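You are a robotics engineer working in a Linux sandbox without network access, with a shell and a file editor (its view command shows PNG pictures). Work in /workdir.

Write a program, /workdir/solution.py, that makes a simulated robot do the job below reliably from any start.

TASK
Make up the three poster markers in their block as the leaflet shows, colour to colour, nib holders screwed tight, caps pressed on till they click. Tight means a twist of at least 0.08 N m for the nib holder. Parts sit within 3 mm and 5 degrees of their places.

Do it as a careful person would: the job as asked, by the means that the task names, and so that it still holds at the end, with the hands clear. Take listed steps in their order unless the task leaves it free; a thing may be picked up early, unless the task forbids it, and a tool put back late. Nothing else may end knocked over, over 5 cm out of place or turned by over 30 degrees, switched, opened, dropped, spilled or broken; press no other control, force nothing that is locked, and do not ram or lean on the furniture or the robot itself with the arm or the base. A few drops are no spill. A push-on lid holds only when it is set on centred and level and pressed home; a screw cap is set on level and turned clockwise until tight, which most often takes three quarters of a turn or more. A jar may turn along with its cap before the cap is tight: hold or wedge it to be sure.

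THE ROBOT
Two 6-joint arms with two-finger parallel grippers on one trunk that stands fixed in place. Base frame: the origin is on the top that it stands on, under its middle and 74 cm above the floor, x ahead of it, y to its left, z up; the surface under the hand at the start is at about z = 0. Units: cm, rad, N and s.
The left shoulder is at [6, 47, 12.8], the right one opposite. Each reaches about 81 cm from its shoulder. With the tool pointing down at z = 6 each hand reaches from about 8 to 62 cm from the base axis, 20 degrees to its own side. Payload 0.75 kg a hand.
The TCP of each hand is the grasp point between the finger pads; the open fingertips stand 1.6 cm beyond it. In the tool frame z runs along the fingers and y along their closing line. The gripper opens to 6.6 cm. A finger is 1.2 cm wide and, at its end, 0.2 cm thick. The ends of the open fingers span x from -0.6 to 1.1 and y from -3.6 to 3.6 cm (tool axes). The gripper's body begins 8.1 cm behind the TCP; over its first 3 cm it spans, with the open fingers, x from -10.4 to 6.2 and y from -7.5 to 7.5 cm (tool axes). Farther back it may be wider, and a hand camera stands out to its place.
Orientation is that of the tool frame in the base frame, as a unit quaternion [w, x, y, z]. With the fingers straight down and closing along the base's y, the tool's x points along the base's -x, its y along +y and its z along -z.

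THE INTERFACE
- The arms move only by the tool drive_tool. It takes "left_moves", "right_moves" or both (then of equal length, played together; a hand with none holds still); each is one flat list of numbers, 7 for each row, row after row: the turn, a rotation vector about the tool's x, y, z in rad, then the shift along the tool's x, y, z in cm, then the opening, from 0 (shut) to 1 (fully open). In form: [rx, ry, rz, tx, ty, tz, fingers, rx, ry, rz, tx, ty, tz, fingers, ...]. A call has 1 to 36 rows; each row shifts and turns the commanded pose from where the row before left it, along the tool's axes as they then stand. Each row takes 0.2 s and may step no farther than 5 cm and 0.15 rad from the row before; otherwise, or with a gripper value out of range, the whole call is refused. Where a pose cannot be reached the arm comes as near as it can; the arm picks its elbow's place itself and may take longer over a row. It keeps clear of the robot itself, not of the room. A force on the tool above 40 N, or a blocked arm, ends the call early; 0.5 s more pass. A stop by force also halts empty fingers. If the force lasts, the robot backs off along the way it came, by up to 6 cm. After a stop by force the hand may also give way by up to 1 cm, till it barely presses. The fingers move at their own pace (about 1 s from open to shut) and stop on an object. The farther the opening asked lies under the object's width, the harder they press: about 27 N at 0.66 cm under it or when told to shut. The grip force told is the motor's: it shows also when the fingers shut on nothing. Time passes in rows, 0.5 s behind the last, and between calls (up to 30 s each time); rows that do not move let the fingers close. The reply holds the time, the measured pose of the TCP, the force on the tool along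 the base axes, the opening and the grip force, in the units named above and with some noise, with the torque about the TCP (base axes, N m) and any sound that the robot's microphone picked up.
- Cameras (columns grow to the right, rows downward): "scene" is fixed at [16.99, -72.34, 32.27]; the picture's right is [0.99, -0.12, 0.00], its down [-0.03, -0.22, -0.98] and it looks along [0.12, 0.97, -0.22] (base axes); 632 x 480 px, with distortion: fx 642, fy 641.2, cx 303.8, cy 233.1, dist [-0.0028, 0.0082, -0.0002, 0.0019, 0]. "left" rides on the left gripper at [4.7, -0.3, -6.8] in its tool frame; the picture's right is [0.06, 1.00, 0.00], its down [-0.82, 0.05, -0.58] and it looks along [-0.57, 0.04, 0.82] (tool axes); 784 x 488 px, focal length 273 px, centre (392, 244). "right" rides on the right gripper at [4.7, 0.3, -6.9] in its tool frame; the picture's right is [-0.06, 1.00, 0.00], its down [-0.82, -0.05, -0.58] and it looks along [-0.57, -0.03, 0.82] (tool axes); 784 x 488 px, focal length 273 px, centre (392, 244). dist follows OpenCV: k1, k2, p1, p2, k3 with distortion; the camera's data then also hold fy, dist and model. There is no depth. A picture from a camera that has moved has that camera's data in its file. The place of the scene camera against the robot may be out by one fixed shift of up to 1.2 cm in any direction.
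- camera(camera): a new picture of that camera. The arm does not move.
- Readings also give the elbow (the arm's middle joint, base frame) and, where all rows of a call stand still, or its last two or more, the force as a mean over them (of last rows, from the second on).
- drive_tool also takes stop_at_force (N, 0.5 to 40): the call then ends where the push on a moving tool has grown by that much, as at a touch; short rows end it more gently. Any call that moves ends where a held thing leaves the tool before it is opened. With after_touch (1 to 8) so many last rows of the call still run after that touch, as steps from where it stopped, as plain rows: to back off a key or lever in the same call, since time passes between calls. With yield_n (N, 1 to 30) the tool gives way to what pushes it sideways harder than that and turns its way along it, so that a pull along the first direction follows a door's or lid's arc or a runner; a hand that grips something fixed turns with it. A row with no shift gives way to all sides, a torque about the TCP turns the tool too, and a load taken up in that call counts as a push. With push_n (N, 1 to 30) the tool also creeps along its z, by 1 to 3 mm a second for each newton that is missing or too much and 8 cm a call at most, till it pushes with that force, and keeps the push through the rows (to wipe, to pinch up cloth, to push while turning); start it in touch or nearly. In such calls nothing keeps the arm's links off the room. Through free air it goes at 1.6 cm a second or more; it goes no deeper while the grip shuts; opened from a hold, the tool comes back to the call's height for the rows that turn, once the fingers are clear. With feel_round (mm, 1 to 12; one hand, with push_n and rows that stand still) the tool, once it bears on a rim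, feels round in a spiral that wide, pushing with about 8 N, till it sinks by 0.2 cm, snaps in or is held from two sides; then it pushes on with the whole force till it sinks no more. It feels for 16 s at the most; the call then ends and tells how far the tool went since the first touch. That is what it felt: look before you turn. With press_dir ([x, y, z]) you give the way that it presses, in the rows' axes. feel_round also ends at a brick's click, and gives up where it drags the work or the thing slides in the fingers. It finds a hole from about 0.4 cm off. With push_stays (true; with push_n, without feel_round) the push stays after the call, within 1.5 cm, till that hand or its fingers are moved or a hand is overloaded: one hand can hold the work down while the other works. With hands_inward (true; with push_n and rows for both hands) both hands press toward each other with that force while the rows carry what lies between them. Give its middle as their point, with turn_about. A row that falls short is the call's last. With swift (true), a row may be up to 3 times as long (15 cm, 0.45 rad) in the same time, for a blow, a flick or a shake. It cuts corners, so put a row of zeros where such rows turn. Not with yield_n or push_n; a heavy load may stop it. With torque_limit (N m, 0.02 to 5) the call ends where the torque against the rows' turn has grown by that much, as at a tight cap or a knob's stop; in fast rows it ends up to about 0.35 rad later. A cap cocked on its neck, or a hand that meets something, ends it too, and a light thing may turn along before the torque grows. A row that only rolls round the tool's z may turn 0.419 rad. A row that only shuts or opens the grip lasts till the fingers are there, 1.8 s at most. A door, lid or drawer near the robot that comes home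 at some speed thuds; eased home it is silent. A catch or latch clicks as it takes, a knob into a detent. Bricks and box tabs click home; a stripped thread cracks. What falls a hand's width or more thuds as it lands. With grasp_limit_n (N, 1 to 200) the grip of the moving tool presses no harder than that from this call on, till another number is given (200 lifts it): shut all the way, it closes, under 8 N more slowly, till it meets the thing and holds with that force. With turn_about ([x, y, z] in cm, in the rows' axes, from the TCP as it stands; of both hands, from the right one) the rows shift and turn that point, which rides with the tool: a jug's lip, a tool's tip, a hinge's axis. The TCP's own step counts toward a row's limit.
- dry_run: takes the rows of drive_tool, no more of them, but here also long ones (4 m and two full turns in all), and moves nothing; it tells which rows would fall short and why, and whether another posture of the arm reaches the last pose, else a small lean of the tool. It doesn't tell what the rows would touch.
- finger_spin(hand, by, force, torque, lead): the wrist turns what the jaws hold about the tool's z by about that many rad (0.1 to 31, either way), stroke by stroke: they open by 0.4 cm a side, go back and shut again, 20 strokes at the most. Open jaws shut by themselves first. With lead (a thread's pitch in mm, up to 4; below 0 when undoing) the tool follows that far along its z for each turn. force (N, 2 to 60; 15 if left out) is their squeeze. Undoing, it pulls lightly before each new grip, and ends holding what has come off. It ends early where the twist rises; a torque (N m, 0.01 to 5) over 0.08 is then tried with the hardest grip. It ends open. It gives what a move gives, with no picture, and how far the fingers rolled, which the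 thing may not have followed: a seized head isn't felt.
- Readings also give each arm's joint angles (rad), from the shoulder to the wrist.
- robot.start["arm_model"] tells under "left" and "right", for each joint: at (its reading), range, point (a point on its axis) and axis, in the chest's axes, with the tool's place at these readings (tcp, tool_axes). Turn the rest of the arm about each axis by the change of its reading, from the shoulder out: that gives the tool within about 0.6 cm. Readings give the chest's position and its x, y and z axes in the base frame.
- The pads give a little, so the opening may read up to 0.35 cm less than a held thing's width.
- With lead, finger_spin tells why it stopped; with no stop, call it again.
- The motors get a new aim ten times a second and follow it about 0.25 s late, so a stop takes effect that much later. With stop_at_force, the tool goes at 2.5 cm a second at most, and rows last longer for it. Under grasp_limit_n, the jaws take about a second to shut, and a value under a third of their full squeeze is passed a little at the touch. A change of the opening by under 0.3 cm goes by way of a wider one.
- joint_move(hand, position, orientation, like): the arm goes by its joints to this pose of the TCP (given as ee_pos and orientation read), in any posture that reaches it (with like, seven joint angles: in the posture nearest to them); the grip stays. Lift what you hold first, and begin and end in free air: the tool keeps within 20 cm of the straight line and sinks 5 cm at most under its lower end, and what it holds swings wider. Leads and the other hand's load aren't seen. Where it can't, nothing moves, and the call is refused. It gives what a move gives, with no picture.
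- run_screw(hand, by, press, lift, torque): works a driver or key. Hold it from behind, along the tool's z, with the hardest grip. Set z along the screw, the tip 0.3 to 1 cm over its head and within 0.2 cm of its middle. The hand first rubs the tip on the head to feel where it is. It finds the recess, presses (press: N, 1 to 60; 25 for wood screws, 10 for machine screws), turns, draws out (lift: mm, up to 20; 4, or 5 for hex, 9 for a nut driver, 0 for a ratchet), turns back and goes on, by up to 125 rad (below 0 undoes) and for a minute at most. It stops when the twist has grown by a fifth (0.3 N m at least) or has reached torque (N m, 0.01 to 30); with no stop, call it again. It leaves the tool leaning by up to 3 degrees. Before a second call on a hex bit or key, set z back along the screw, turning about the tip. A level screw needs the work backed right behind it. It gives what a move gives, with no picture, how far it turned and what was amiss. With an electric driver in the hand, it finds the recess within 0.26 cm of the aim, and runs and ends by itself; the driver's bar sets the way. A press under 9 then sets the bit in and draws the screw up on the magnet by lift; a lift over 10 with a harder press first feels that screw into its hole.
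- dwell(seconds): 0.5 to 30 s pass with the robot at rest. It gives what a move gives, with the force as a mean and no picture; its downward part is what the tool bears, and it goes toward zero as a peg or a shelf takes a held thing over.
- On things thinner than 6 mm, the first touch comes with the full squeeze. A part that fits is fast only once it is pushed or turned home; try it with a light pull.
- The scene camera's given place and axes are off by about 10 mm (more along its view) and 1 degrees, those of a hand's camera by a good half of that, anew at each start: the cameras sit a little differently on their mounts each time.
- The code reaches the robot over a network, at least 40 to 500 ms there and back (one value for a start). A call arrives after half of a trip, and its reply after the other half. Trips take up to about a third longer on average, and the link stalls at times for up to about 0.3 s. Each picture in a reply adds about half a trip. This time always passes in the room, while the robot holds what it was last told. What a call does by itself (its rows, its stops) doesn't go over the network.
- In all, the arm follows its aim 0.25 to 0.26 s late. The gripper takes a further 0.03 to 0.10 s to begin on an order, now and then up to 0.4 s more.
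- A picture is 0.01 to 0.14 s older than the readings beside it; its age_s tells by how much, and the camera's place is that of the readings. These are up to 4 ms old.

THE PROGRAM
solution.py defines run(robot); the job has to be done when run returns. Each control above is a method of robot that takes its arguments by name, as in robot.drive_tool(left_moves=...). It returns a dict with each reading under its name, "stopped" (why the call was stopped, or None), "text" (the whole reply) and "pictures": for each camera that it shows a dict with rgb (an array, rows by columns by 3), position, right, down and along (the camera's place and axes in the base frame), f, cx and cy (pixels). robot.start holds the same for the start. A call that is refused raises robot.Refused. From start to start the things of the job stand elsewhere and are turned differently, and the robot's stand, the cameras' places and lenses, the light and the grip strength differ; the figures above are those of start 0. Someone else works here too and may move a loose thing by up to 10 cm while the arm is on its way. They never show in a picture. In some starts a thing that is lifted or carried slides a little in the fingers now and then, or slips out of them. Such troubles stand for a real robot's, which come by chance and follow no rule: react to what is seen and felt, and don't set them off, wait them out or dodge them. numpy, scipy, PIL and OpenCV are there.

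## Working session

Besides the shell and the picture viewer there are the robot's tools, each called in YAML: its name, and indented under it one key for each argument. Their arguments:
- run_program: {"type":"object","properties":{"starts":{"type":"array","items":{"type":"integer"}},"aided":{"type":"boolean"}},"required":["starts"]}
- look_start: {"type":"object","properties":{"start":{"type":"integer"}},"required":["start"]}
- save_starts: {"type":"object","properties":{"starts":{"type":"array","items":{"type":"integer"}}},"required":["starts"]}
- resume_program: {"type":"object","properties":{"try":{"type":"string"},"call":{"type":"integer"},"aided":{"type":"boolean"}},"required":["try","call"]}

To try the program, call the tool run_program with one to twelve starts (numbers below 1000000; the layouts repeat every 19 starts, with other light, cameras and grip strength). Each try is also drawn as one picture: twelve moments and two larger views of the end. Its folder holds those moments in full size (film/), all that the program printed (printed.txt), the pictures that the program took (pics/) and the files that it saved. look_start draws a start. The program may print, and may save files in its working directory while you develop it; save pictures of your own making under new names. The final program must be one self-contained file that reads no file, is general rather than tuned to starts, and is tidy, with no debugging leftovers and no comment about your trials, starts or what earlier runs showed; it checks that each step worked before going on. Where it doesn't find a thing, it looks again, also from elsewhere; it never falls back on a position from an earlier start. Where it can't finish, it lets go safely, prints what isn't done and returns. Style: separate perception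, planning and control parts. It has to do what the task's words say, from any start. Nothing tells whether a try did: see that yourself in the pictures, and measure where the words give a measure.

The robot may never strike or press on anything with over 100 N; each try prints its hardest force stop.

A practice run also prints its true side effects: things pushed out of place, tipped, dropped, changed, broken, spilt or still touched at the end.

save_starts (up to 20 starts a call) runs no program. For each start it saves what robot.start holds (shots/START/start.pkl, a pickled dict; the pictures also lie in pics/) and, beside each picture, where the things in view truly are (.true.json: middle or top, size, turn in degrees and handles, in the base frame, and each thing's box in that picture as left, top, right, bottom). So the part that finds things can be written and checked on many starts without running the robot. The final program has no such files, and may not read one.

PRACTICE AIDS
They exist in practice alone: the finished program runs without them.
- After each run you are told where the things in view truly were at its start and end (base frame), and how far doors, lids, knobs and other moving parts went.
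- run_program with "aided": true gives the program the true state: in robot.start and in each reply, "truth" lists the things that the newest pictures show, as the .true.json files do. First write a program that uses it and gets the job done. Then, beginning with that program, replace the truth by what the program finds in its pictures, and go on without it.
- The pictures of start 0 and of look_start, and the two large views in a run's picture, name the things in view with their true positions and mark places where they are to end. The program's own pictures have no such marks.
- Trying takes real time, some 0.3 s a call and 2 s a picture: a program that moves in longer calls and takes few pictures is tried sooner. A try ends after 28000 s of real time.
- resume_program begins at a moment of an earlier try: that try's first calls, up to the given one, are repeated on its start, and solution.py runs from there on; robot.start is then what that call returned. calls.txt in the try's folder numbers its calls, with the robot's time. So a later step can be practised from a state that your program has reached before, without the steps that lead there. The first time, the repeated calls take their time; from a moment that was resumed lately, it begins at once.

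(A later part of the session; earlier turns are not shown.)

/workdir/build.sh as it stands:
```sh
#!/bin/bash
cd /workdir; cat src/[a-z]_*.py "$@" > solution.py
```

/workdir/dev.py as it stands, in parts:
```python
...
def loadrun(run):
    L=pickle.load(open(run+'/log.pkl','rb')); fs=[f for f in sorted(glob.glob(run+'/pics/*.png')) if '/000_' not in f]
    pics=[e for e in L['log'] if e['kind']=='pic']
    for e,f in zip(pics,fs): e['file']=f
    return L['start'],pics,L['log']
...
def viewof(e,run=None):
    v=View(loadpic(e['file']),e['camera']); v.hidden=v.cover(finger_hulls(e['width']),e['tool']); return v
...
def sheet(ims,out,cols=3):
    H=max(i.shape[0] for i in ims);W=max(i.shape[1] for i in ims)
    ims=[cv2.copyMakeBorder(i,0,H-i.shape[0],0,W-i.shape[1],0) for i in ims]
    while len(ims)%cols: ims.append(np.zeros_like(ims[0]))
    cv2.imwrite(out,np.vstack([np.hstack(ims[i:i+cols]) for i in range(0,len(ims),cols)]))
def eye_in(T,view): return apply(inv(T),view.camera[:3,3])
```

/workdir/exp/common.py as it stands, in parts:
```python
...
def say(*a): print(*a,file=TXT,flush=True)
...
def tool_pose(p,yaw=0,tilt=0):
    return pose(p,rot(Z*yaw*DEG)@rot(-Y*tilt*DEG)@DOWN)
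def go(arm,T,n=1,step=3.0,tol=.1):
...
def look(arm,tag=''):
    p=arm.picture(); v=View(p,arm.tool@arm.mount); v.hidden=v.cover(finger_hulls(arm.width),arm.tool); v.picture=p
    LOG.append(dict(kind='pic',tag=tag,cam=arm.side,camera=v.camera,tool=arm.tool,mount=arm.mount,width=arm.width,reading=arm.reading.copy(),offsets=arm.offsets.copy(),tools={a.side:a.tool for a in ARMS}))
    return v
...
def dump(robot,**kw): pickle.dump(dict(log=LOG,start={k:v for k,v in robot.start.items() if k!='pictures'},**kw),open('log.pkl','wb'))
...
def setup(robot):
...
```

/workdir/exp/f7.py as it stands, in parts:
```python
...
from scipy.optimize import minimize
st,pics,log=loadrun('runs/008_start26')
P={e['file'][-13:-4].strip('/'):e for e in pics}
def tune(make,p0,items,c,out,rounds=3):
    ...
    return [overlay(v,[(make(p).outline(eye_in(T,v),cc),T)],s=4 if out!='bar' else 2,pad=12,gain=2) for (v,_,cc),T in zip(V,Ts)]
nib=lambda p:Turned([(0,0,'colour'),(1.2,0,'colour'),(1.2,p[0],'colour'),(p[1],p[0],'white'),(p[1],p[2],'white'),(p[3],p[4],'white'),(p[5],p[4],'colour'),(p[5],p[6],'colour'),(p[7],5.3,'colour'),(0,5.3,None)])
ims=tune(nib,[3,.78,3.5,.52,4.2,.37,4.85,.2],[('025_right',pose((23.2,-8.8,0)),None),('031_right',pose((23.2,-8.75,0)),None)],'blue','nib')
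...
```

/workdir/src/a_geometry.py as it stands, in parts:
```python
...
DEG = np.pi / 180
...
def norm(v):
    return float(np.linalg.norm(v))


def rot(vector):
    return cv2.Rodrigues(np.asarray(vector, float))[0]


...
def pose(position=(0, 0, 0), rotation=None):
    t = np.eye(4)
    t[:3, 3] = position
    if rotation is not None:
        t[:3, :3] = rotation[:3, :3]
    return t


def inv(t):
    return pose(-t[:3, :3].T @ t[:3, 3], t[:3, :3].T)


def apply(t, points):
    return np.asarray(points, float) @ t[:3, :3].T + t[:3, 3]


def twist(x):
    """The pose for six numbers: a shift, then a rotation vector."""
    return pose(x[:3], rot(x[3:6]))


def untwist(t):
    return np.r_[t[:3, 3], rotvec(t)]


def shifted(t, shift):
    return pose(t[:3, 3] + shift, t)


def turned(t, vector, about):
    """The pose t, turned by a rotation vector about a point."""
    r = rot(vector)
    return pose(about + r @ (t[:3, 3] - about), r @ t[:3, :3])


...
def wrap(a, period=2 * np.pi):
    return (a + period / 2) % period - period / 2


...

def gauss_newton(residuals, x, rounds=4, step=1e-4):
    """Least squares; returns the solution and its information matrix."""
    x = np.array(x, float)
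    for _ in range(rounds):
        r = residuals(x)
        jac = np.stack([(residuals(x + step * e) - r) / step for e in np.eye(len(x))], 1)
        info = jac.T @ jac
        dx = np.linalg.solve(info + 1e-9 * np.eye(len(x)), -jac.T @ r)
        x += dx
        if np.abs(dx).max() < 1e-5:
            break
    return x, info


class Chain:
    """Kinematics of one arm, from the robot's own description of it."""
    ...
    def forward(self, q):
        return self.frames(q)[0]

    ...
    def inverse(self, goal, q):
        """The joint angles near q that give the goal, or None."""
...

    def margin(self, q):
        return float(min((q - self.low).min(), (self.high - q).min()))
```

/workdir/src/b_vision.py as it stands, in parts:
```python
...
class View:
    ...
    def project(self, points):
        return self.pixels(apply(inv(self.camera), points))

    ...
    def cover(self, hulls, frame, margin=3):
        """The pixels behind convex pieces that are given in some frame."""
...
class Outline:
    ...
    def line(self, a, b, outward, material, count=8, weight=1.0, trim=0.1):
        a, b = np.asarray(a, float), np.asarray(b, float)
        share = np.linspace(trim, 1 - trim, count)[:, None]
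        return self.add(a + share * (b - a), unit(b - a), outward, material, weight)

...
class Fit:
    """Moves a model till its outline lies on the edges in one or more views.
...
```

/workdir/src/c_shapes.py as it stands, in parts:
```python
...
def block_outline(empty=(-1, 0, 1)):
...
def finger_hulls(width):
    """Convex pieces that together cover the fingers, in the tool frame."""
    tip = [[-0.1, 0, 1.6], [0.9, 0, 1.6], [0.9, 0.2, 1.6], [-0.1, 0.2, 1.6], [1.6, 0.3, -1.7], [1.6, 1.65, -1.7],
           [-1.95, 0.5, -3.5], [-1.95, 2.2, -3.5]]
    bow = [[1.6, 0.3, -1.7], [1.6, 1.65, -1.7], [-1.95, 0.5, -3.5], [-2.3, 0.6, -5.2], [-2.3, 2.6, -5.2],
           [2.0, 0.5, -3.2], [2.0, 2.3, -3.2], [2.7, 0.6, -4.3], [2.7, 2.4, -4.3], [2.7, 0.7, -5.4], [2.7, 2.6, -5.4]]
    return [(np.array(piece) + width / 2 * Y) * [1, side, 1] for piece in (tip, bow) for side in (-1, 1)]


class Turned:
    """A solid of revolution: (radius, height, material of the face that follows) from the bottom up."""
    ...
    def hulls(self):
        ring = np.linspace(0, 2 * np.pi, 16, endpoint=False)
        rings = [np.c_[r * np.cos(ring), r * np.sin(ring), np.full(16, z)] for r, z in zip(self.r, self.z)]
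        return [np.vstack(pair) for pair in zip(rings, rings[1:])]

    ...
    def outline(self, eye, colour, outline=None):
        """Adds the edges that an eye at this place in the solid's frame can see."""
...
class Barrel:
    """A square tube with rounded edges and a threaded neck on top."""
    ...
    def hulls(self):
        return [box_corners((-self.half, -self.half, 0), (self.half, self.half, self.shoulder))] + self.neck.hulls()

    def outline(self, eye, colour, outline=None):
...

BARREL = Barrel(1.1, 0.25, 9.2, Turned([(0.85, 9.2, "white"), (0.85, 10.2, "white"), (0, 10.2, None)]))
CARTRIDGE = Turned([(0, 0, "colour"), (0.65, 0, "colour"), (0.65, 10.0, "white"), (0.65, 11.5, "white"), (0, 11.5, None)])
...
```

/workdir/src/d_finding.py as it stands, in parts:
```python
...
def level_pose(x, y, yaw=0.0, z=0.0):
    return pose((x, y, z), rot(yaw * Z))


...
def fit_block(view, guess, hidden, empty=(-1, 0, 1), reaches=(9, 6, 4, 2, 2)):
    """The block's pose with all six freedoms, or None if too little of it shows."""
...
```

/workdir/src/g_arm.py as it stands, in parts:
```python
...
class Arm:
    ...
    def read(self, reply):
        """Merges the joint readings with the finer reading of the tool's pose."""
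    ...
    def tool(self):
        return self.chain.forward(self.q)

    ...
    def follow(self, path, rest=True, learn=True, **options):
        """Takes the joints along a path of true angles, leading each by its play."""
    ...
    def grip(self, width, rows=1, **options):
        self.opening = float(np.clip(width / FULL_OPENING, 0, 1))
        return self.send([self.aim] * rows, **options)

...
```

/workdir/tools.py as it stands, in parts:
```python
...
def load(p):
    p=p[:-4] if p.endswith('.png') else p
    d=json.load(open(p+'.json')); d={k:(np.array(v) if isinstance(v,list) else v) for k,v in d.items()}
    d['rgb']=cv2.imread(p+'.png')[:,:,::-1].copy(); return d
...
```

View /workdir/view/m2.png

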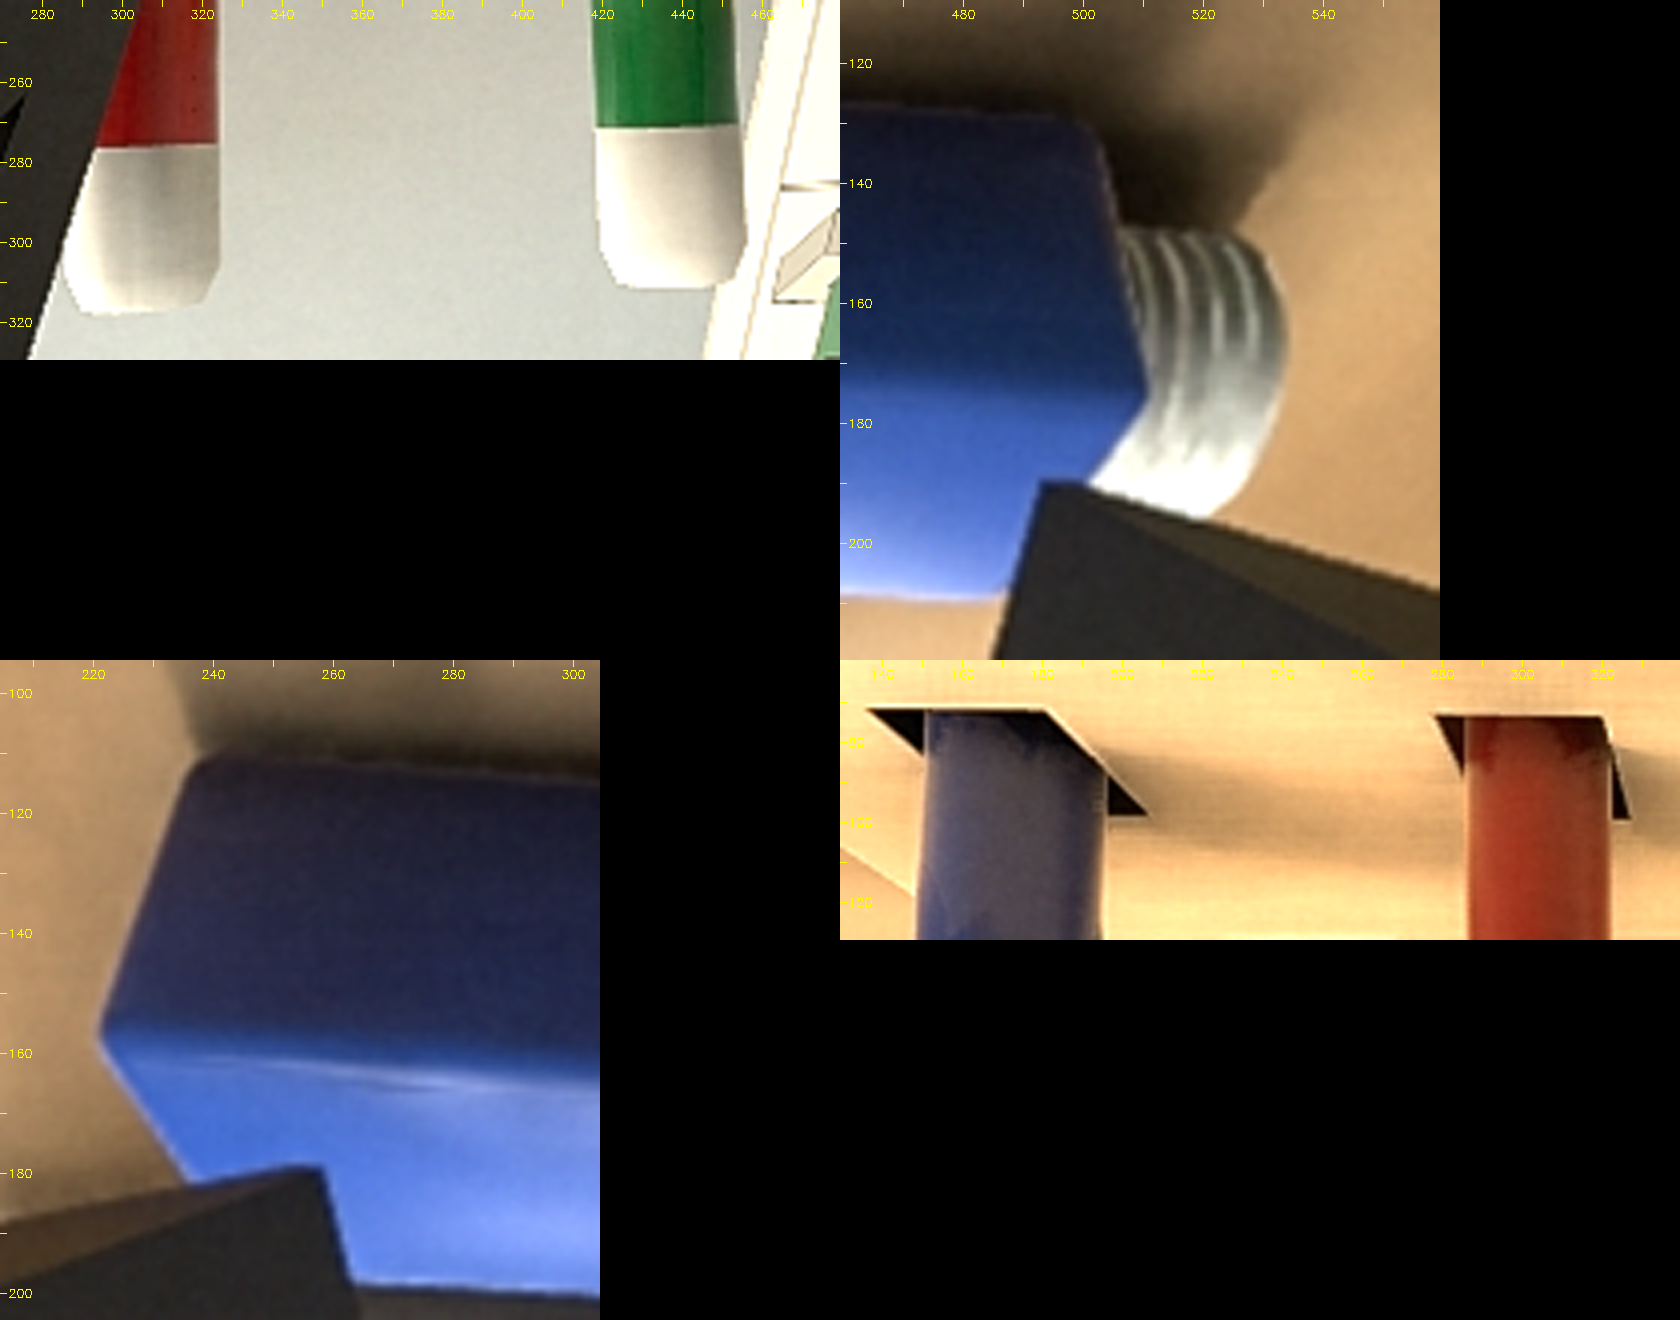

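```bash
cd /workdir && python3 - <<'E'
s=open('exp/f7.py').read()
s=s[:s.index("nib=lambda")]+'''
car=lambda p:Turned([(0,0,None),(.65,0,None),(.65,3.6,'colour'),(.65,p[0],'white'),(.65,p[1],'white'),(p[2],11.5,'white'),(0,11.5,None)])
ims=tune(car,[10.1,11.25,.5],[('044_right',pose((32.7,-10.,.6)),'green'),('044_right',pose((33.1,-14.5,.6)),'red'),('038_right',pose((33.4,-19.0,.6)),'blue')],'blue','car',2)
def lying(c,yaw):
    a=rot(Z*(yaw+90)*DEG)@X; return pose(np.array(c)-5.1*a,np.c_[np.cross(Z,a),Z,a])
bar=lambda p:Barrel(1.1,p[0],p[1],Turned([(p[2],p[1],'white'),(p[2],10.2,'white'),(0,10.2,None)]))
ims2=tune(bar,[.26,9.3,.9],[('054_left',lying((25.95,22.1,1.1),-84),'blue')],'blue','bar',3)
sheet(ims,'view/m.png',5);sheet(ims2,'view/m2.png',1)
'''
open('exp/f8.py','w').write(s)
E
./py exp/f8.py
```

```text
car [10.1   11.172  0.323] 1.566 [array([33.069, -9.6  ,  0.842]), array([ 32.941, -14.252,   0.503]), array([ 33.33 , -18.792,   0.788])]
car [10.099 11.349  0.572] 1.588 [array([33.069, -9.601,  0.842]), array([ 32.926, -14.251,   0.514]), array([ 33.328, -18.793,   0.787])]
bar [0.261 9.295 1.078] 0.153 [array([20.892, 21.329,  1.125])]
bar [0.261 9.295 1.078] 0.161 [array([20.894, 21.333,  1.128])]
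bar [0.261 9.295 1.078] 0.161 [array([20.894, 21.333,  1.128])]
```

View /workdir/view/m2.png

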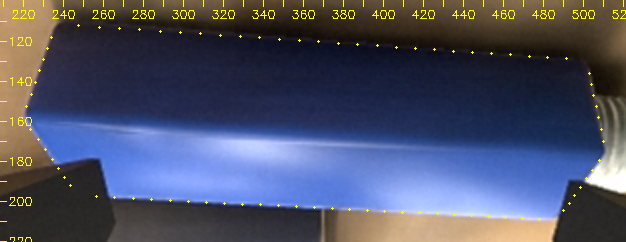

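```bash
cd /workdir && cat > exp/f9.py <<'E'
from dev import *
st,pics,log=loadrun('runs/008_start26')
P={e['file'][-13:-4].strip('/'):e for e in pics}
ims=[]
for k in ('058_left','064_left'):
    e=P[k]; v=viewof(e); T=e['tools']['right']
    # rectify on the tool's middle plane
    eye=eye_in(T,v); print(eye)
    u=X if abs(eye[1])>abs(eye[0]) else Y
    a,b=np.meshgrid(np.arange(-14,12,.04),np.arange(-27,4,.04))
    uv=v.project(apply(T,a[...,None]*u+b[...,None]*Z)).astype(np.float32)
    im=cv2.remap(np.clip((v.image[:,:,::-1]/255)**.55*300,0,255).astype(np.uint8),uv,None,cv2.INTER_CUBIC)
    for g in range(-14,12,2):
        x=int((g+14)/.04); cv2.line(im,(x,0),(x,im.shape[0]),(0,200,200) if g==0 else (0,110,110),1); cv2.putText(im,str(g),(x+2,12),0,.4,(0,0,255),1)
    for g in range(-26,4,2):
        y=int((g+27)/.04); cv2.line(im,(0,y),(im.shape[1],y),(0,110,110),1); cv2.putText(im,str(g),(2,y-2),0,.4,(0,0,255),1)
    ims.append(im)
sheet(ims,'view/m.png',2)
E
./py exp/f9.py; ./py - <<'E'
import pickle,numpy as np
s=pickle.load(open('/workdir/shots/7/start.pkl','rb'))
print({k:np.round(v,2).tolist() for k,v in s['arm_model']['left'].items()})
E
```

```text
[ 0.072 31.658 -3.954]
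[-37.19    0.117  -2.975]Traceback (most recent call last):
  File "<stdin>", line 3, in <module>
    return _wrapfunc(a, 'round', decimals=decimals, out=out)
    return _wrapit(obj, method, *args, **kwds)
    result = getattr(arr, method)(*args, **kwds)
numpy._core._exceptions._UFuncOutputCastingError: Cannot cast ufunc 'multiply' output from dtype('float64') to dtype('bool') with casting rule 'same_kind'
```

View /workdir/view/m.png

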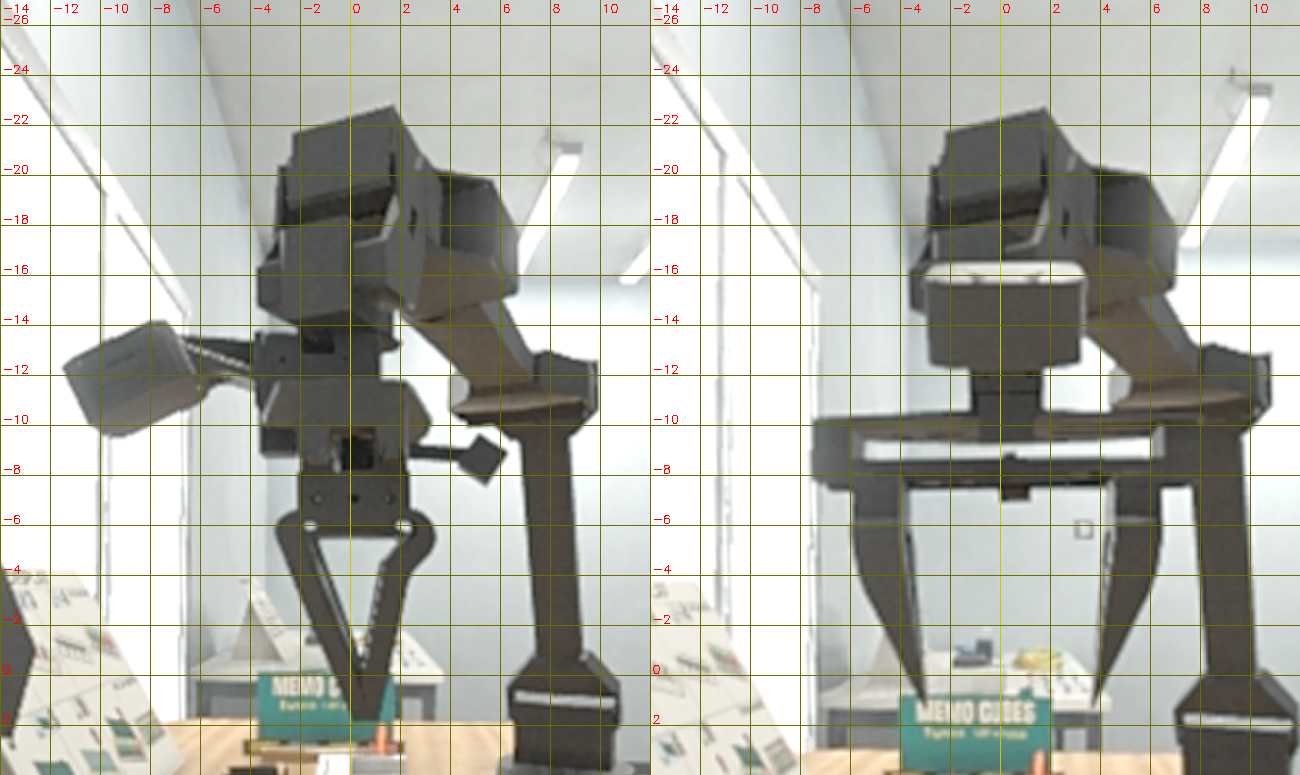

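```bash
cd /workdir && python3 - <<'E'
s=open('src/c_shapes.py').read()
s=s[:s.index("BARREL = Barrel(")]+'''BARREL = Barrel(1.1, 0.15, 9.3, Turned([(0.9, 9.3, "white"), (0.9, 10.2, "white"), (0, 10.2, None)]))
CARTRIDGE = Turned([(0, 0, "colour"), (0.65, 0, "colour"), (0.65, 10.1, "white"), (0.65, 11.3, "white"), (0.5, 11.5, "white"),
                    (0, 11.5, None)])
NIB_HOLDER = Turned([(0, 0, "colour"), (1.2, 0, "colour"), (1.2, 3.1, "colour"), (0.8, 3.1, "white"), (0.8, 3.7, "white"),
                     (0.55, 4.2, "white"), (0.38, 4.2, "colour"), (0.38, 4.9, "colour"), (0.2, 5.3, "colour"), (0, 5.3, None)])
CAP = Turned([(0, 0, "colour"), (1.125, 0, "colour"), (1.125, 2.95, "colour"), (1.0, 3.2, "colour"), (0, 3.2, None)])
SHAPES = {"barrel": BARREL, "cartridge": CARTRIDGE, "nib holder": NIB_HOLDER, "cap": CAP}
'''
s=s.replace('''           [2.0, 0.5, -3.2], [2.0, 2.3, -3.2], [2.7, 0.6, -4.3], [2.7, 2.4, -4.3], [2.7, 0.7, -5.4], [2.7, 2.6, -5.4]]''','''           [2.0, 0.5, -3.2], [2.0, 2.3, -3.2], [2.7, 0.6, -4.3], [2.7, 2.4, -4.3], [2.7, 0.7, -5.4], [2.7, 2.6, -5.4]]''')
open('src/c_shapes.py','w').write(s)
E
cat >> exp/common.py <<'E'
def lying(c,yaw):
    a=rot(Z*(yaw+90)*DEG)@X; return pose(np.array(c)-5.1*a,np.c_[np.cross(Z,a),Z,a])
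def grasp(h,az,tilt):
    "tool in the part's frame"
    return tool_pose([0,0,h],az,tilt)
def back(T,d): return T@pose((0,0,-d))
def draw(v,items,name,s=2):
    im=cv2.resize(np.clip(v.image[:,:,::-1]*1.6,0,255).astype(np.uint8),None,fx=s,fy=s,interpolation=cv2.INTER_CUBIC)
    for o,T in items:
        if o.parts:
            for p in v.project(apply(T,np.vstack([p[0] for p in o.parts]))):
                q=(p+.5)*s-.5
                if np.abs(q).max()<1e4: cv2.circle(im,(int(round(q[0])),int(round(q[1]))),1,(0,255,255),-1)
    cv2.imwrite(name+'.jpg',im)
def eye_in(T,v): return apply(inv(T),v.camera[:3,3])
def fit_on_table(v,sh,T,c,name=None):
    p=T[:3,3]+T[:3,2]*sh.height/2*(abs(T[2,2])<.5)
    f=Fit([(v,v.hidden)],lambda x:shifted(turned(T,x[3:],p),x[:3]),lambda eye,k:sh.outline(eye,c),[.6,.6,.1,.01,.01,.1],(14,10,6,4,2))
    say('fit',c,f.x[:3],f.x[3:]/DEG,'share',round(f.share,2),int(f.count),'sig',f.sigma[:3])
    if name: draw(v,[(sh.outline(eye_in(f.pose,v),c),f.pose)],name)
    return f.pose
def fit_held(v,arm,sh,H,c):
    T=arm.tool
    f=Fit([(v,v.hidden)],lambda x:T@twist(x)@H,lambda eye,k:sh.outline(eye,c),[.3,.05,.3,.04,.1,.04],(14,10,6,4,2))
    say('held',c,f.x[:3],f.x[3:]/DEG,'share',round(f.share,2),int(f.count),'sig',f.sigma[:3],f.sigma[3:]/DEG)
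    return inv(T)@f.pose
def raw(arm,rows=1,**kw):
    r=arm.robot.drive_tool(**{arm.side+'_moves':[0,0,0,0,0,0,arm.opening]*rows},**kw); arm.read(r); return r
def brief(r): return ' | '.join(l for l in r['text'].split('\n') if not l.startswith(('left_','right_','chest','truth','time_s')))[:500]
E
cat > exp/e6.py <<'E'
def run(robot):
  try:
    L,R,B=setup(robot)
    a=L
    for (c,slot,ctr,yaw) in (('green',1,(32.5,28.4,1.1),-102),('blue',0,(25.8,22.0,1.1),-84),('red',-1,(20,33.6,1.1),-115)):
        P=lying(ctr,yaw); G=grasp(6.0,-90,60)@pose((-.4,0,-.75)); T=P@G
        a.opening=4.5/6.6
        go(a,shifted(back(T,5),Z*10)); go(a,back(T,4.5))
        v=look(a,'pre'); P=fit_on_table(v,BARREL,P,c,'pre_'+c); P=shifted(P,Z*(1.1-P[2,3])); T=P@G
        go(a,back(T,2)); go(a,T,2,tol=.15)
        H=inv(a.tool)@P
        a.grip(0,1); say('grip',a.width,a.reply['left_grasp_force'],a.force,brief(a.reply))
        go(a,shifted(T,Z*14))
        v=look(a,'held'); H=fit_held(v,a,BARREL,H,c); draw(v,[(BARREL.outline(eye_in(a.tool@H,v),c),a.tool@H)],'held_'+c)
        S=B@pose((slot*6.2,0,3.4),rot(Z*90*DEG))
        mid=shifted(S,Z*10)@inv(H)
        q=a.chain.inverse(mid,a.chain.inverse(tool_pose(mid[:3,3],-70,50),np.array([-1.1,0,.5,0,.3,0])))
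        say('q',a.q,q)
        a.follow([a.q+(q-a.q)*k/12 for k in range(1,13)]); say('q',a.q,a.reply['stopped'])
        go(a,shifted(S,Z*1.0)@inv(H),2)
        for k in range(2):
            v=look(a,'aim'); H=fit_held(v,a,BARREL,H,c)
            hid=v.hidden|v.cover(BARREL.hulls(),a.tool@H)
            for s in range(slot+1,2): hid|=v.cover(BARREL.hulls(),B@pose((s*6.2,0,.6)))
            f=fit_block(v,B,hid,range(-1,slot+1)); say('block',f and (untwist(inv(B)@f.pose),f.share,f.count,f.sigma))
            Bv=f.pose if f else B
            draw(v,[(BARREL.outline(eye_in(a.tool@H,v),c),a.tool@H),(block_outline(),Bv)],'aim%d_'%k+c)
            S=Bv@pose((slot*6.2,0,3.4),rot(Z*90*DEG))
            e=untwist(inv(S)@a.tool@H); say('rel',e[:3],e[3:]/DEG)
            go(a,shifted(S,Z*.4)@inv(H),3,tol=.07)
        e=untwist(inv(S)@a.tool@H); say('rel',e[:3],e[3:]/DEG)
        r=raw(a,4,push_n=6,feel_round=4,press_dir=[float(x) for x in a.tool[:3,:3].T@-Z]); say(brief(r))
        e=untwist(inv(S)@a.tool@H); say('after',e[:3],e[3:]/DEG,a.force)
        a.aim=a.reading.copy()
        v=look(a,'in'); H=fit_held(v,a,BARREL,H,c);e=untwist(inv(S)@a.tool@H); say('after',e[:3],e[3:]/DEG,a.force)
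        a.grip(3.6,1); say(brief(a.reply))
        go(a,back(a.tool,5)); look(a,'done'); go(a,shifted(a.tool,Z*12))
        if slot>-1:
            q=a.chain.inverse(tool_pose([22,28,20],180,30),np.array([-.8,0,.6,0,1.5,2.2])); a.follow([a.q+(q-a.q)*k/12 for k in range(1,13)]); say('q',a.q,a.reply['stopped'])
  finally: dump(robot)
E
./build.sh exp/common.py exp/e6.py
cat > exp/t1.py <<'E'
from dev import *
s=pickle.load(open('/workdir/shots/7/start.pkl','rb'))
for side in ('left','right'):
    c=Chain(s['arm_model'][side],np.array(s['chest position'])); print(c.low,c.high,c.points,c.axes,c.zero)
c=Chain(s['arm_model']['left'],np.array(s['chest position']))
import os; os.chdir('/tmp'); exec(open('/workdir/exp/common.py').read())
q0=c.inverse(tool_pose([25,40,28]),c.zero); print(q0)
for ctr,yaw in (((32.5,28.4,1.1),-102),((25.8,22.0,1.1),-84),((20,33.6,1.1),-115)):
    T=lying(ctr,yaw)@grasp(6.0,-90,60); print(T); print(c.inverse(T,q0))
print(c.inverse(tool_pose([23,2,18],-83,60),q0))
E
./py exp/t1.py
```

```text
[-3.054 -1.815  0.035 -3.054 -1.833 -3.054] [3.054 1.222 3.107 3.054 2.199 3.054] [[ 6.01 46.99  8.  ]
 [ 6.01 46.99 12.8 ]
 [14.21 36.87 40.48]
 [26.45 21.78 45.22]
 [32.57 14.23 47.59]
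 [32.49 14.33 37.11]] [[ 0.     0.    -1.   ]
 [ 0.777  0.63   0.   ]
 [ 0.777  0.63   0.   ]
 [-0.612  0.755 -0.237]
 [ 0.777  0.63   0.   ]
 [ 0.007 -0.009  1.   ]] [ 0.89   0.244  1.088 -0.     1.822  0.888]
[-3.054 -1.815  0.035 -3.054 -1.833 -3.054] [3.054 1.222 3.107 3.054 2.199 3.054] [[  6.01 -47.01   8.  ]
 [  6.01 -47.01  12.8 ]
 [ 18.6  -29.43  34.43]
 [ 29.51 -14.2   41.42]
 [ 34.97  -6.58  44.92]
 [ 34.89  -6.71  34.45]] [[ 0.     0.     1.   ]
 [-0.813  0.582  0.   ]
 [-0.813  0.582  0.   ]
 [ 0.546  0.762  0.35 ]
 [-0.813  0.583 -0.001]
 [-0.008 -0.012 -1.   ]] [ 0.949  0.589  0.624 -0.001  1.942  0.947]
[ 0.35 -0.5   1.87  0.    1.77  0.35]
[[-0.85  0.21 -0.49 33.38]
 [ 0.18  0.98  0.1  28.21]
 [ 0.5   0.   -0.87  1.1 ]
 [ 0.    0.    0.    1.  ]]
[0.51 0.47 1.76 0.15 1.42 0.24]
[[-0.86 -0.1  -0.5  26.7 ]
 [-0.09  0.99 -0.05 22.09]
 [ 0.5   0.   -0.87  1.1 ]
 [ 0.    0.    0.    1.  ]]
[0.66 0.38 1.93 0.37 1.25 0.57]
[[-0.78  0.42 -0.45 20.82]
 [ 0.37  0.91  0.21 33.22]
 [ 0.5   0.   -0.87  1.1 ]
 [ 0.    0.    0.    1.  ]]
[0.65 0.16 2.29 0.11 1.21 0.14]
[ 1.08 -0.01  2.11  1.46  0.32 -1.65]
```

```bash
cd /workdir && python3 - <<'E'
s=open('src/a_geometry.py').read()
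s=s.replace('''def gauss_newton(''','''def swing(a, b, axis):
    """The signed angle about an axis from direction a to direction b."""
    return float(np.arctan2(np.linalg.det([axis, a, b]), a @ b - (a @ axis) * (b @ axis)))


def gauss_newton(''')
s=s.replace('''    def margin(self, q):''','''    def postures(self, goal):
        """The elbow-up joint angles that give the goal, in closed form: none, one or two sets."""
        (base, shoulder, elbow, _, wrist, _), axes = self.points, self.axes
        motion = goal @ inv(self.tool)
        centre = apply(motion, wrist)
        upper, lower = elbow - shoulder, wrist - elbow
        cosine = (norm(centre - shoulder) ** 2 - upper @ upper - lower @ lower) / (2 * norm(upper) * norm(lower))
        if abs(cosine) > 1:
            return []
        waist = swing(wrist - base, centre - base, axes[0])
        bend = np.arccos(cosine) - swing(upper, lower, axes[2])
        facing, bent = rot(axes[0] * waist), rot(axes[2] * bend)
        lift = swing(upper + bent @ lower, facing.T @ (centre - shoulder), axes[1])
        rest = (facing @ rot(axes[1] * lift) @ bent).T @ motion[:3, :3]
        straight = rot(-axes[4] * self.zero[4]) @ axes[5]
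        size, found = np.arccos(np.clip(straight @ rest @ axes[5], -1, 1)), []
        for pitch in (size - self.zero[4], -size - self.zero[4]):
            pitched = rot(axes[4] * pitch)
            twirl = swing(pitched @ axes[5], rest @ axes[5], axes[3])
            roll = swing(axes[4], (rot(axes[3] * twirl) @ pitched).T @ rest @ axes[4], axes[5])
            q = wrap(self.zero + [waist, lift, bend, twirl, pitch, roll])
            if self.margin(q) > 0:
                found.append(q)
        return found

    def margin(self, q):''')
open('src/a_geometry.py','w').write(s)
s=open('exp/e6.py').read()
s=s.replace("q=a.chain.inverse(mid,a.chain.inverse(tool_pose(mid[:3,3],-70,50),np.array([-1.1,0,.5,0,.3,0])))","q=a.chain.inverse(mid,a.chain.postures(mid)[0])")
s=s.replace("q=a.chain.inverse(tool_pose([22,28,20],180,30),np.array([-.8,0,.6,0,1.5,2.2]))","q=a.chain.postures(tool_pose([22,28,20],0,-30))[0]")
open('exp/e6.py','w').write(s)
E
cat > exp/t1.py <<'E'
from dev import *
import time
s=pickle.load(open('/workdir/shots/7/start.pkl','rb'))
rng=np.random.default_rng(0)
for side in ('left','right'):
    c=Chain(s['arm_model'][side],np.array(s['chest position'])); err=[]; t=time.time()
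    for i in range(500):
        q=rng.uniform([-1,-.3,.3,-2.5,-1.5,-2.5],[1.5,1,2,2.5,2,2.5]); T=c.forward(q); P=c.postures(T)
        err.append([min(np.abs(p-q).max() for p in P) if P else 9, max(norm(untwist(inv(T)@c.forward(p))) for p in P) if P else 9])
    print(np.percentile(err,[50,90,99],axis=0),(time.time()-t)/500)
c=Chain(s['arm_model']['left'],np.array(s['chest position']))
import os; os.chdir('/tmp'); exec(open('/workdir/exp/common.py').read())
B=level_pose(22.8,8.2,-83*DEG)
for slot in (1,0,-1):
  for z in (10,1,-2.8):
    print(c.postures(B@pose((slot*6.2,0,3.4+z),rot(Z*90*DEG))@grasp(6,-90,60)))
E
./py exp/t1.py;./build.sh exp/common.py exp/e6.py
```

```text
[[0.    0.007]
 [0.001 0.009]
 [0.005 0.011]] 0.0006055464744567871
[[0.    0.009]
 [0.001 0.012]
 [0.011 0.013]] 0.0006010293960571289
[array([ 1.06, -0.03,  2.07,  1.32,  0.34, -1.51]), array([ 1.06, -0.03,  2.07, -1.82, -0.34,  1.64])]
[array([ 1.06,  0.15,  2.2 ,  2.14,  0.4 , -2.38]), array([ 1.06,  0.15,  2.2 , -1.  , -0.4 ,  0.76])]
[array([ 1.06,  0.26,  2.22,  2.36,  0.48, -2.62]), array([ 1.06,  0.26,  2.22, -0.78, -0.48,  0.52])]
[array([ 0.97, -0.21,  2.27,  1.36,  0.42, -1.6 ]), array([ 0.97, -0.21,  2.27, -1.78, -0.42,  1.55])]
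[array([ 0.97,  0.01,  2.41,  2.12,  0.48, -2.42]), array([ 0.97,  0.01,  2.41, -1.02, -0.48,  0.72])]
[array([ 0.97,  0.13,  2.44,  2.33,  0.58, -2.67]), array([ 0.97,  0.13,  2.44, -0.81, -0.58,  0.47])]
[array([ 0.84, -0.39,  2.43,  1.31,  0.54, -1.61]), array([ 0.84, -0.39,  2.43, -1.83, -0.54,  1.53])]
[array([ 0.84, -0.15,  2.59,  1.99,  0.57, -2.39]), array([ 0.84, -0.15,  2.59, -1.15, -0.57,  0.75])]
[array([ 0.84,  0.01,  2.62,  2.22,  0.67, -2.67]), array([ 0.84,  0.01,  2.62, -0.93, -0.67,  0.47])]
```

run_program:
  starts: [26]
  aided: true

```text
start 26: the program ran to its end; ended at 229 s after 94 calls; force stops 2, the hardest at 57 N; side effects: none; picture: runs/009_start26/film.png
truly, at the start (base frame, cm): marker block middle [22.8, 8.2, 1.7], turned -83.0 degrees; marker barrel middle [20.0, 33.6, 1.1], turned -115.0 degrees; ink cartridge middle [33.1, -14.7, 6.4], turned -86.0 degrees; marker barrel middle [25.8, 22.0, 1.1], turned -84.0 degrees; ink cartridge middle [33.4, -19.2, 6.4], turned -86.0 degrees; marker barrel middle [32.5, 28.4, 1.1], turned -102.0 degrees; ink cartridge middle [32.7, -10.2, 6.4], turned -86.0 degrees; nib holder middle [7.0, 9.7, 2.7], turned -151.0 degrees; marker cap middle [36.0, 3.3, 1.6], turned -167.0 degrees; nib holder middle [23.2, -8.9, 2.7], turned -66.0 degrees; marker cap middle [26.4, -23.6, 1.6], turned 154.0 degrees; nib holder middle [40.2, -19.2, 2.7], turned -16.0 degrees; marker cap middle [35.3, -1.2, 1.6], turned -9.0 degrees; marker leaflet middle [51.9, 16.7, 13.3], turned -95.0 degrees; cartridge holder middle [33.1, -14.7, 2.0], turned -86.0 degrees; memo cube middle [31.0, -32.0, 2.5], turned -94.0 degrees
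truly, at the end (base frame, cm): marker block middle [23.0, 13.2, 1.7], turned -80.0 degrees; marker barrel middle [22.5, 14.6, 8.5], turned -173.0 degrees; ink cartridge middle [33.1, -14.7, 6.4], turned -86.0 degrees; marker barrel middle [25.8, 24.7, 1.1], turned -119.0 degrees; ink cartridge middle [33.4, -19.2, 6.4], turned -86.0 degrees; marker barrel middle [31.9, 35.7, 1.1], turned -109.0 degrees; ink cartridge middle [32.7, -10.2, 6.4], turned -86.0 degrees; nib holder middle [7.0, 9.7, 2.7], turned -151.0 degrees; marker cap middle [36.0, 3.3, 1.6], turned -167.0 degrees; nib holder middle [23.2, -8.9, 2.7], turned -66.0 degrees; marker cap middle [26.4, -23.6, 1.6], turned 154.0 degrees; nib holder middle [40.2, -19.2, 2.7], turned -16.0 degrees; marker cap middle [35.3, -1.2, 1.6], turned -9.0 degrees; memo cube middle [21.0, -41.0, 2.5], turned -85.0 degrees; memo cube middle [30.5, -41.5, 2.5], turned -96.0 degrees; memo cube middle [21.5, -31.5, 2.5], turned -87.0 degrees
```

```bash
cd /workdir && sed -n '18,200p' runs/009_start26/log.txt | sed 's/play \[[^]]*\]//' | cut -c1-330 | head -70; cat runs/009_start26/printed.txt | tail
```

```text
block [22.99  8.4   0.  ] -82.81463717678906 true [22.8, 8.2, 1.7] -83.0 mis [0.29 0.69 0.71 0.59 0.97 0.86] [ 0.57 -0.18 -0.11 -0.45 -1.03 -3.08] [-1.17 -0.22 -0.19  2.99  0.72  0.36]
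left go 0 [36.53 27.54 15.88] err [ 0.02 -0.2  -0.54] [-0.18  0.88 -0.24]  F [-3.6  2.4 -3.2] 
left go 0 [36.29 27.6   5.45] err [ 0.18 -0.11  0.49] [-0.28 -0.4  -0.09]  F [-1.3  1.6  4.4] 
fit green [0. 0. 0.] [0. 0. 0.] share 0.0 0 sig [0.6 0.6 0.1]
left go 0 [35.06 27.85  3.28] err [0.09 0.12 0.14] [-0.08  0.12  0.13]  F [ 3.9 -0.9  2.1] 
left go 0 [34.09 28.06  1.55] err [ 0.2  -0.04  0.22] [ 0.07 -0.25  0.11]  F [ 2.9 -0.8  9.5] 
left go 1 [34.09 28.06  1.55] err [ 0.2  -0.03  0.24] [-0.12 -0.73  0.21]  F [3.2 0.1 9. ] 
grip 0.0 23.5 [0.5 4.8 5.9] left joints allow a turn about the tool's z of: [3.316, -2.618]
left go 0 [34.09 28.06 15.55] err [-0.14 -0.07 -0.78] [ 0.49  1.07 -0.03]  F [ 7.3 -4.8  1. ] 
held green [0. 0. 0.] [0. 0. 0.] share 0.0 0 sig [0.3  0.05 0.3 ] [2.29 5.73 2.29]
q [0.51 0.3  1.53 0.15 1.83 0.3 ] [ 1.04 -0.07  2.09  1.31  0.36 -1.49]
q [ 1.05 -0.07  2.1   1.29  0.35 -1.48] None
left go 0 [23.7   2.94 11.32] err [-0.12  0.08 -0.49] [ 0.54  0.13 -0.36]  F [ 0.1  0.3 -2.1] 
left go 1 [23.7   2.94 11.32] err [ 0.1  -0.1   0.32] [-0.45 -0.35  0.21]  F [ 2.3 -3.8  0.8] 
held green [0. 0. 0.] [0. 0. 0.] share 0.0 0 sig [0.3  0.05 0.3 ] [2.29 5.73 2.29]
block None
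rel [ 0.12 -0.17  1.33] [-0.49 -0.29  0.21]
left go 0 [23.7   2.94 10.72] err [-0.12  0.05 -0.03] [ 0.14 -0.15 -0.39]  F [-2.   2.2  0.1] 
left go 1 [23.7   2.94 10.72] err [ 0.18 -0.16  0.09] [ 0.15 -0.22  0.1 ]  F [ 0.4 -1.5 -1.2] 
left go 2 [23.7   2.94 10.72] err [-0.06  0.1  -0.14] [0.32 0.21 0.03]  F [-0.1  1.4 -3. ] 
held green [0. 0. 0.] [0. 0. 0.] share 0.0 0 sig [0.3  0.05 0.3 ] [2.29 5.73 2.29]
block None
rel [-0.07  0.15  0.25] [0.34 0.17 0.03]
left go 0 [23.7   2.94 10.72] err [ 0.17 -0.1   0.18] [-0.31 -0.4   0.19]  F [ 0.5 -2.   0.1] 
left go 1 [23.7   2.94 10.72] err [-0.02 -0.02  0.06] [-0.18 -0.03 -0.07]  F [0.1 1.7 0.8] 
rel [-0.02 -0.04  0.46] [-0.19 -0.   -0.07]
left joints allow a turn about the tool's z of: [0.349, -5.76] | the left tool went since the first touch: [0.12, 1.14, 0.05]
after [-0.09  0.32 -5.16] [-1.95  0.44 -1.07] [-6.7 -4.4 12.9]
held green [0. 0. 0.] [0. 0. 0.] share 0.0 0 sig [0.3  0.05 0.3 ] [2.29 5.73 2.29]
after [-0.09  0.32 -5.16] [-1.95  0.44 -1.07] [-6.7 -4.4 12.9]
left joints allow a turn about the tool's z of: [0.349, -5.76]
left go 0 [23.19  7.96  7.46] err [ 0.16  0.85 -2.26] [2.98 0.56 0.28]  F [ 1.7 -4.7 -9.5] 
left go 0 [23.35  8.8  17.2 ] err [ 0.45  0.21 -0.28] [ 0.32 -0.17  0.76]  F [-1.4  2.6 -0.6] 
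q [ 0.63 -0.1   1.87  0.3   1.8   0.64] None
left go 0 [29.9  22.43 15.88] err [ 0.16  0.05 -0.08] [ 0.09  0.5  -0.09]  F [ 2.9 -1.9 -0.2] 
left go 0 [29.65 22.4   5.45] err [-0.02 -0.08 -0.47] [-0.03  0.35  0.05]  F [ 6.9 -4.6 -1.5] 
fit blue [0.   0.61 0.  ] [-0.   -0.   -1.74] share 0.06 3 sig [0.07 0.2  0.1 ]
left go 0 [28.42 22.8   3.28] err [ 0.5  -0.06  0.68] [-0.73 -1.09  0.69]  F [11.6 -4.9 11.4] 
left go 0 [27.42 22.73  1.55] err [ 1.12 -0.02  2.49] [-1.55 -1.91  1.38]  F [-6.   3.2  0.4] stopped in row 3 (left hand): the force on the tool passed its limit at 57 N (the readings are from after the stop); the commanded pose is now the measured one
left go 1 [27.42 22.73  1.55] err [ 1.12 -0.03  2.44] [-1.48 -1.83  1.48]  F [0.8 0.4 7.6] stopped in row 3 (left hand): the force on the tool passed its limit at 51 N (the readings are from after the stop); the commanded pose is now the measured one
grip 0.0 26.1 [-0.2 -0.6 -0.2] left joints allow a turn about the tool's z of: [3.665, -2.443] | stops so far: 2, the hardest at 57 N
left go 0 [27.42 22.73 15.55] err [-0.1  -0.04 -0.18] [ 0.23  0.02 -0.01]  F [-3.5  2.5 -2.9] 
held blue [0. 0. 0.] [0. 0. 0.] share 0.0 0 sig [0.3  0.05 0.3 ] [2.29 5.73 2.29]
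q [0.65 0.16 1.71 0.34 1.68 0.69] [ 0.88 -0.31  2.31  1.32  0.55 -1.57]
q [ 0.88 -0.32  2.32  1.31  0.55 -1.57] None
left go 0 [22.52 11.25 12.24] err [-0.25  0.22 -0.38] [ 0.45  0.2  -0.41]  F [-2.3  0.7 -1.3] 
left go 1 [22.52 11.25 12.24] err [ 0.07 -0.01  0.11] [ 0.06 -0.29  0.29]  F [-1.8  2.5 -0.2] 
held blue [-0.03  0.01  0.02] [-1.02 -0.75  0.49] share 0.05 1 sig [0.3  0.05 0.3 ] [1.47 5.55 2.  ]
block None
rel [ 0.29 -0.15  1.17] [-0.74 -1.19  0.97]
left go 0 [22.51 11.29 11.63] err [-0.14 -0.03 -0.14] [0.12 0.13 0.04]  F [ 1.2  0.6 -0.9] 
left go 1 [22.51 11.29 11.63] err [ 0.07 -0.09  0.04] [-0.12 -0.15  0.12]  F [ 0.5  2.7 -0.4] 
left go 2 [22.51 11.29 11.63] err [ 0.05 -0.04  0.04] [-0.09  0.03  0.09]  F [ 2.4 -3.2 -1.4] 
held blue [-0.06  0.02  0.03] [-1.75 -1.33  0.59] share 0.08 2 sig [0.29 0.05 0.3 ] [1.43 5.52 1.96]
block None
rel [ 0.3  -0.29  0.56] [-1.41 -1.27  1.39]
left go 0 [22.48 11.34 11.59] err [-0.01  0.03 -0.15] [ 0.38  0.36 -0.01]  F [ 1.   0.3 -2.2] 
left go 1 [22.48 11.34 11.59] err [-0.1  -0.01  0.13] [-0.19 -0.2  -0.55]  F [-3.2  1.4 -1.4] 
left go 2 [22.48 11.34 11.59] err [ 0.03 -0.   -0.02] [0.04 0.11 0.01]  F [ 1.7 -3.  -0.8] 
rel [0.01 0.   0.38] [0.05 0.11 0.01]
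left joints allow a turn about the tool's z of: [0.349, -5.585] | the left tool went since the first touch: [0.08, -0.2, -0.01] | stops so far: 2, the hardest at 57 N
after [-0.06 -0.81 -5.8 ] [-1.43  0.12  1.18] [3.2 1.5 7.9]
held blue [0. 0. 0.] [0. 0. 0.] share 0.0 0 sig [0.3  0.05 0.3 ] [2.29 5.73 2.29]
after [-0.06 -0.81 -5.8 ] [-1.43  0.12  1.18] [3.2 1.5 7.9]
left joints allow a turn about the tool's z of: [0.349, -5.585] | stops so far: 2, the hardest at 57 N
left go 0 [21.91 15.01  7.81] err [-0.49  0.19 -0.85] [ 1.22  0.01 -1.44]  F [-1.   0.   1.1] 
left go 0 [21.42 15.19 18.96] err [-0.23  0.21 -0.1 ] [ 0.27  0.01 -0.92]  F [-2.5  3.1 -0.3] 
q [ 0.63 -0.09  1.88  0.3   1.8   0.63] None
left go 0 [23.74 31.86 15.88] err [ 0.13 -0.03 -0.08] [-0.08  0.24 -0.29]  F [-1.2 -0.1 -1.3] 
left go 0 [23.51 31.96  5.45] err [0.02 0.22 0.02] [ 0.02  0.   -0.29]  F [-3.5  3.2 -0.8] 
```

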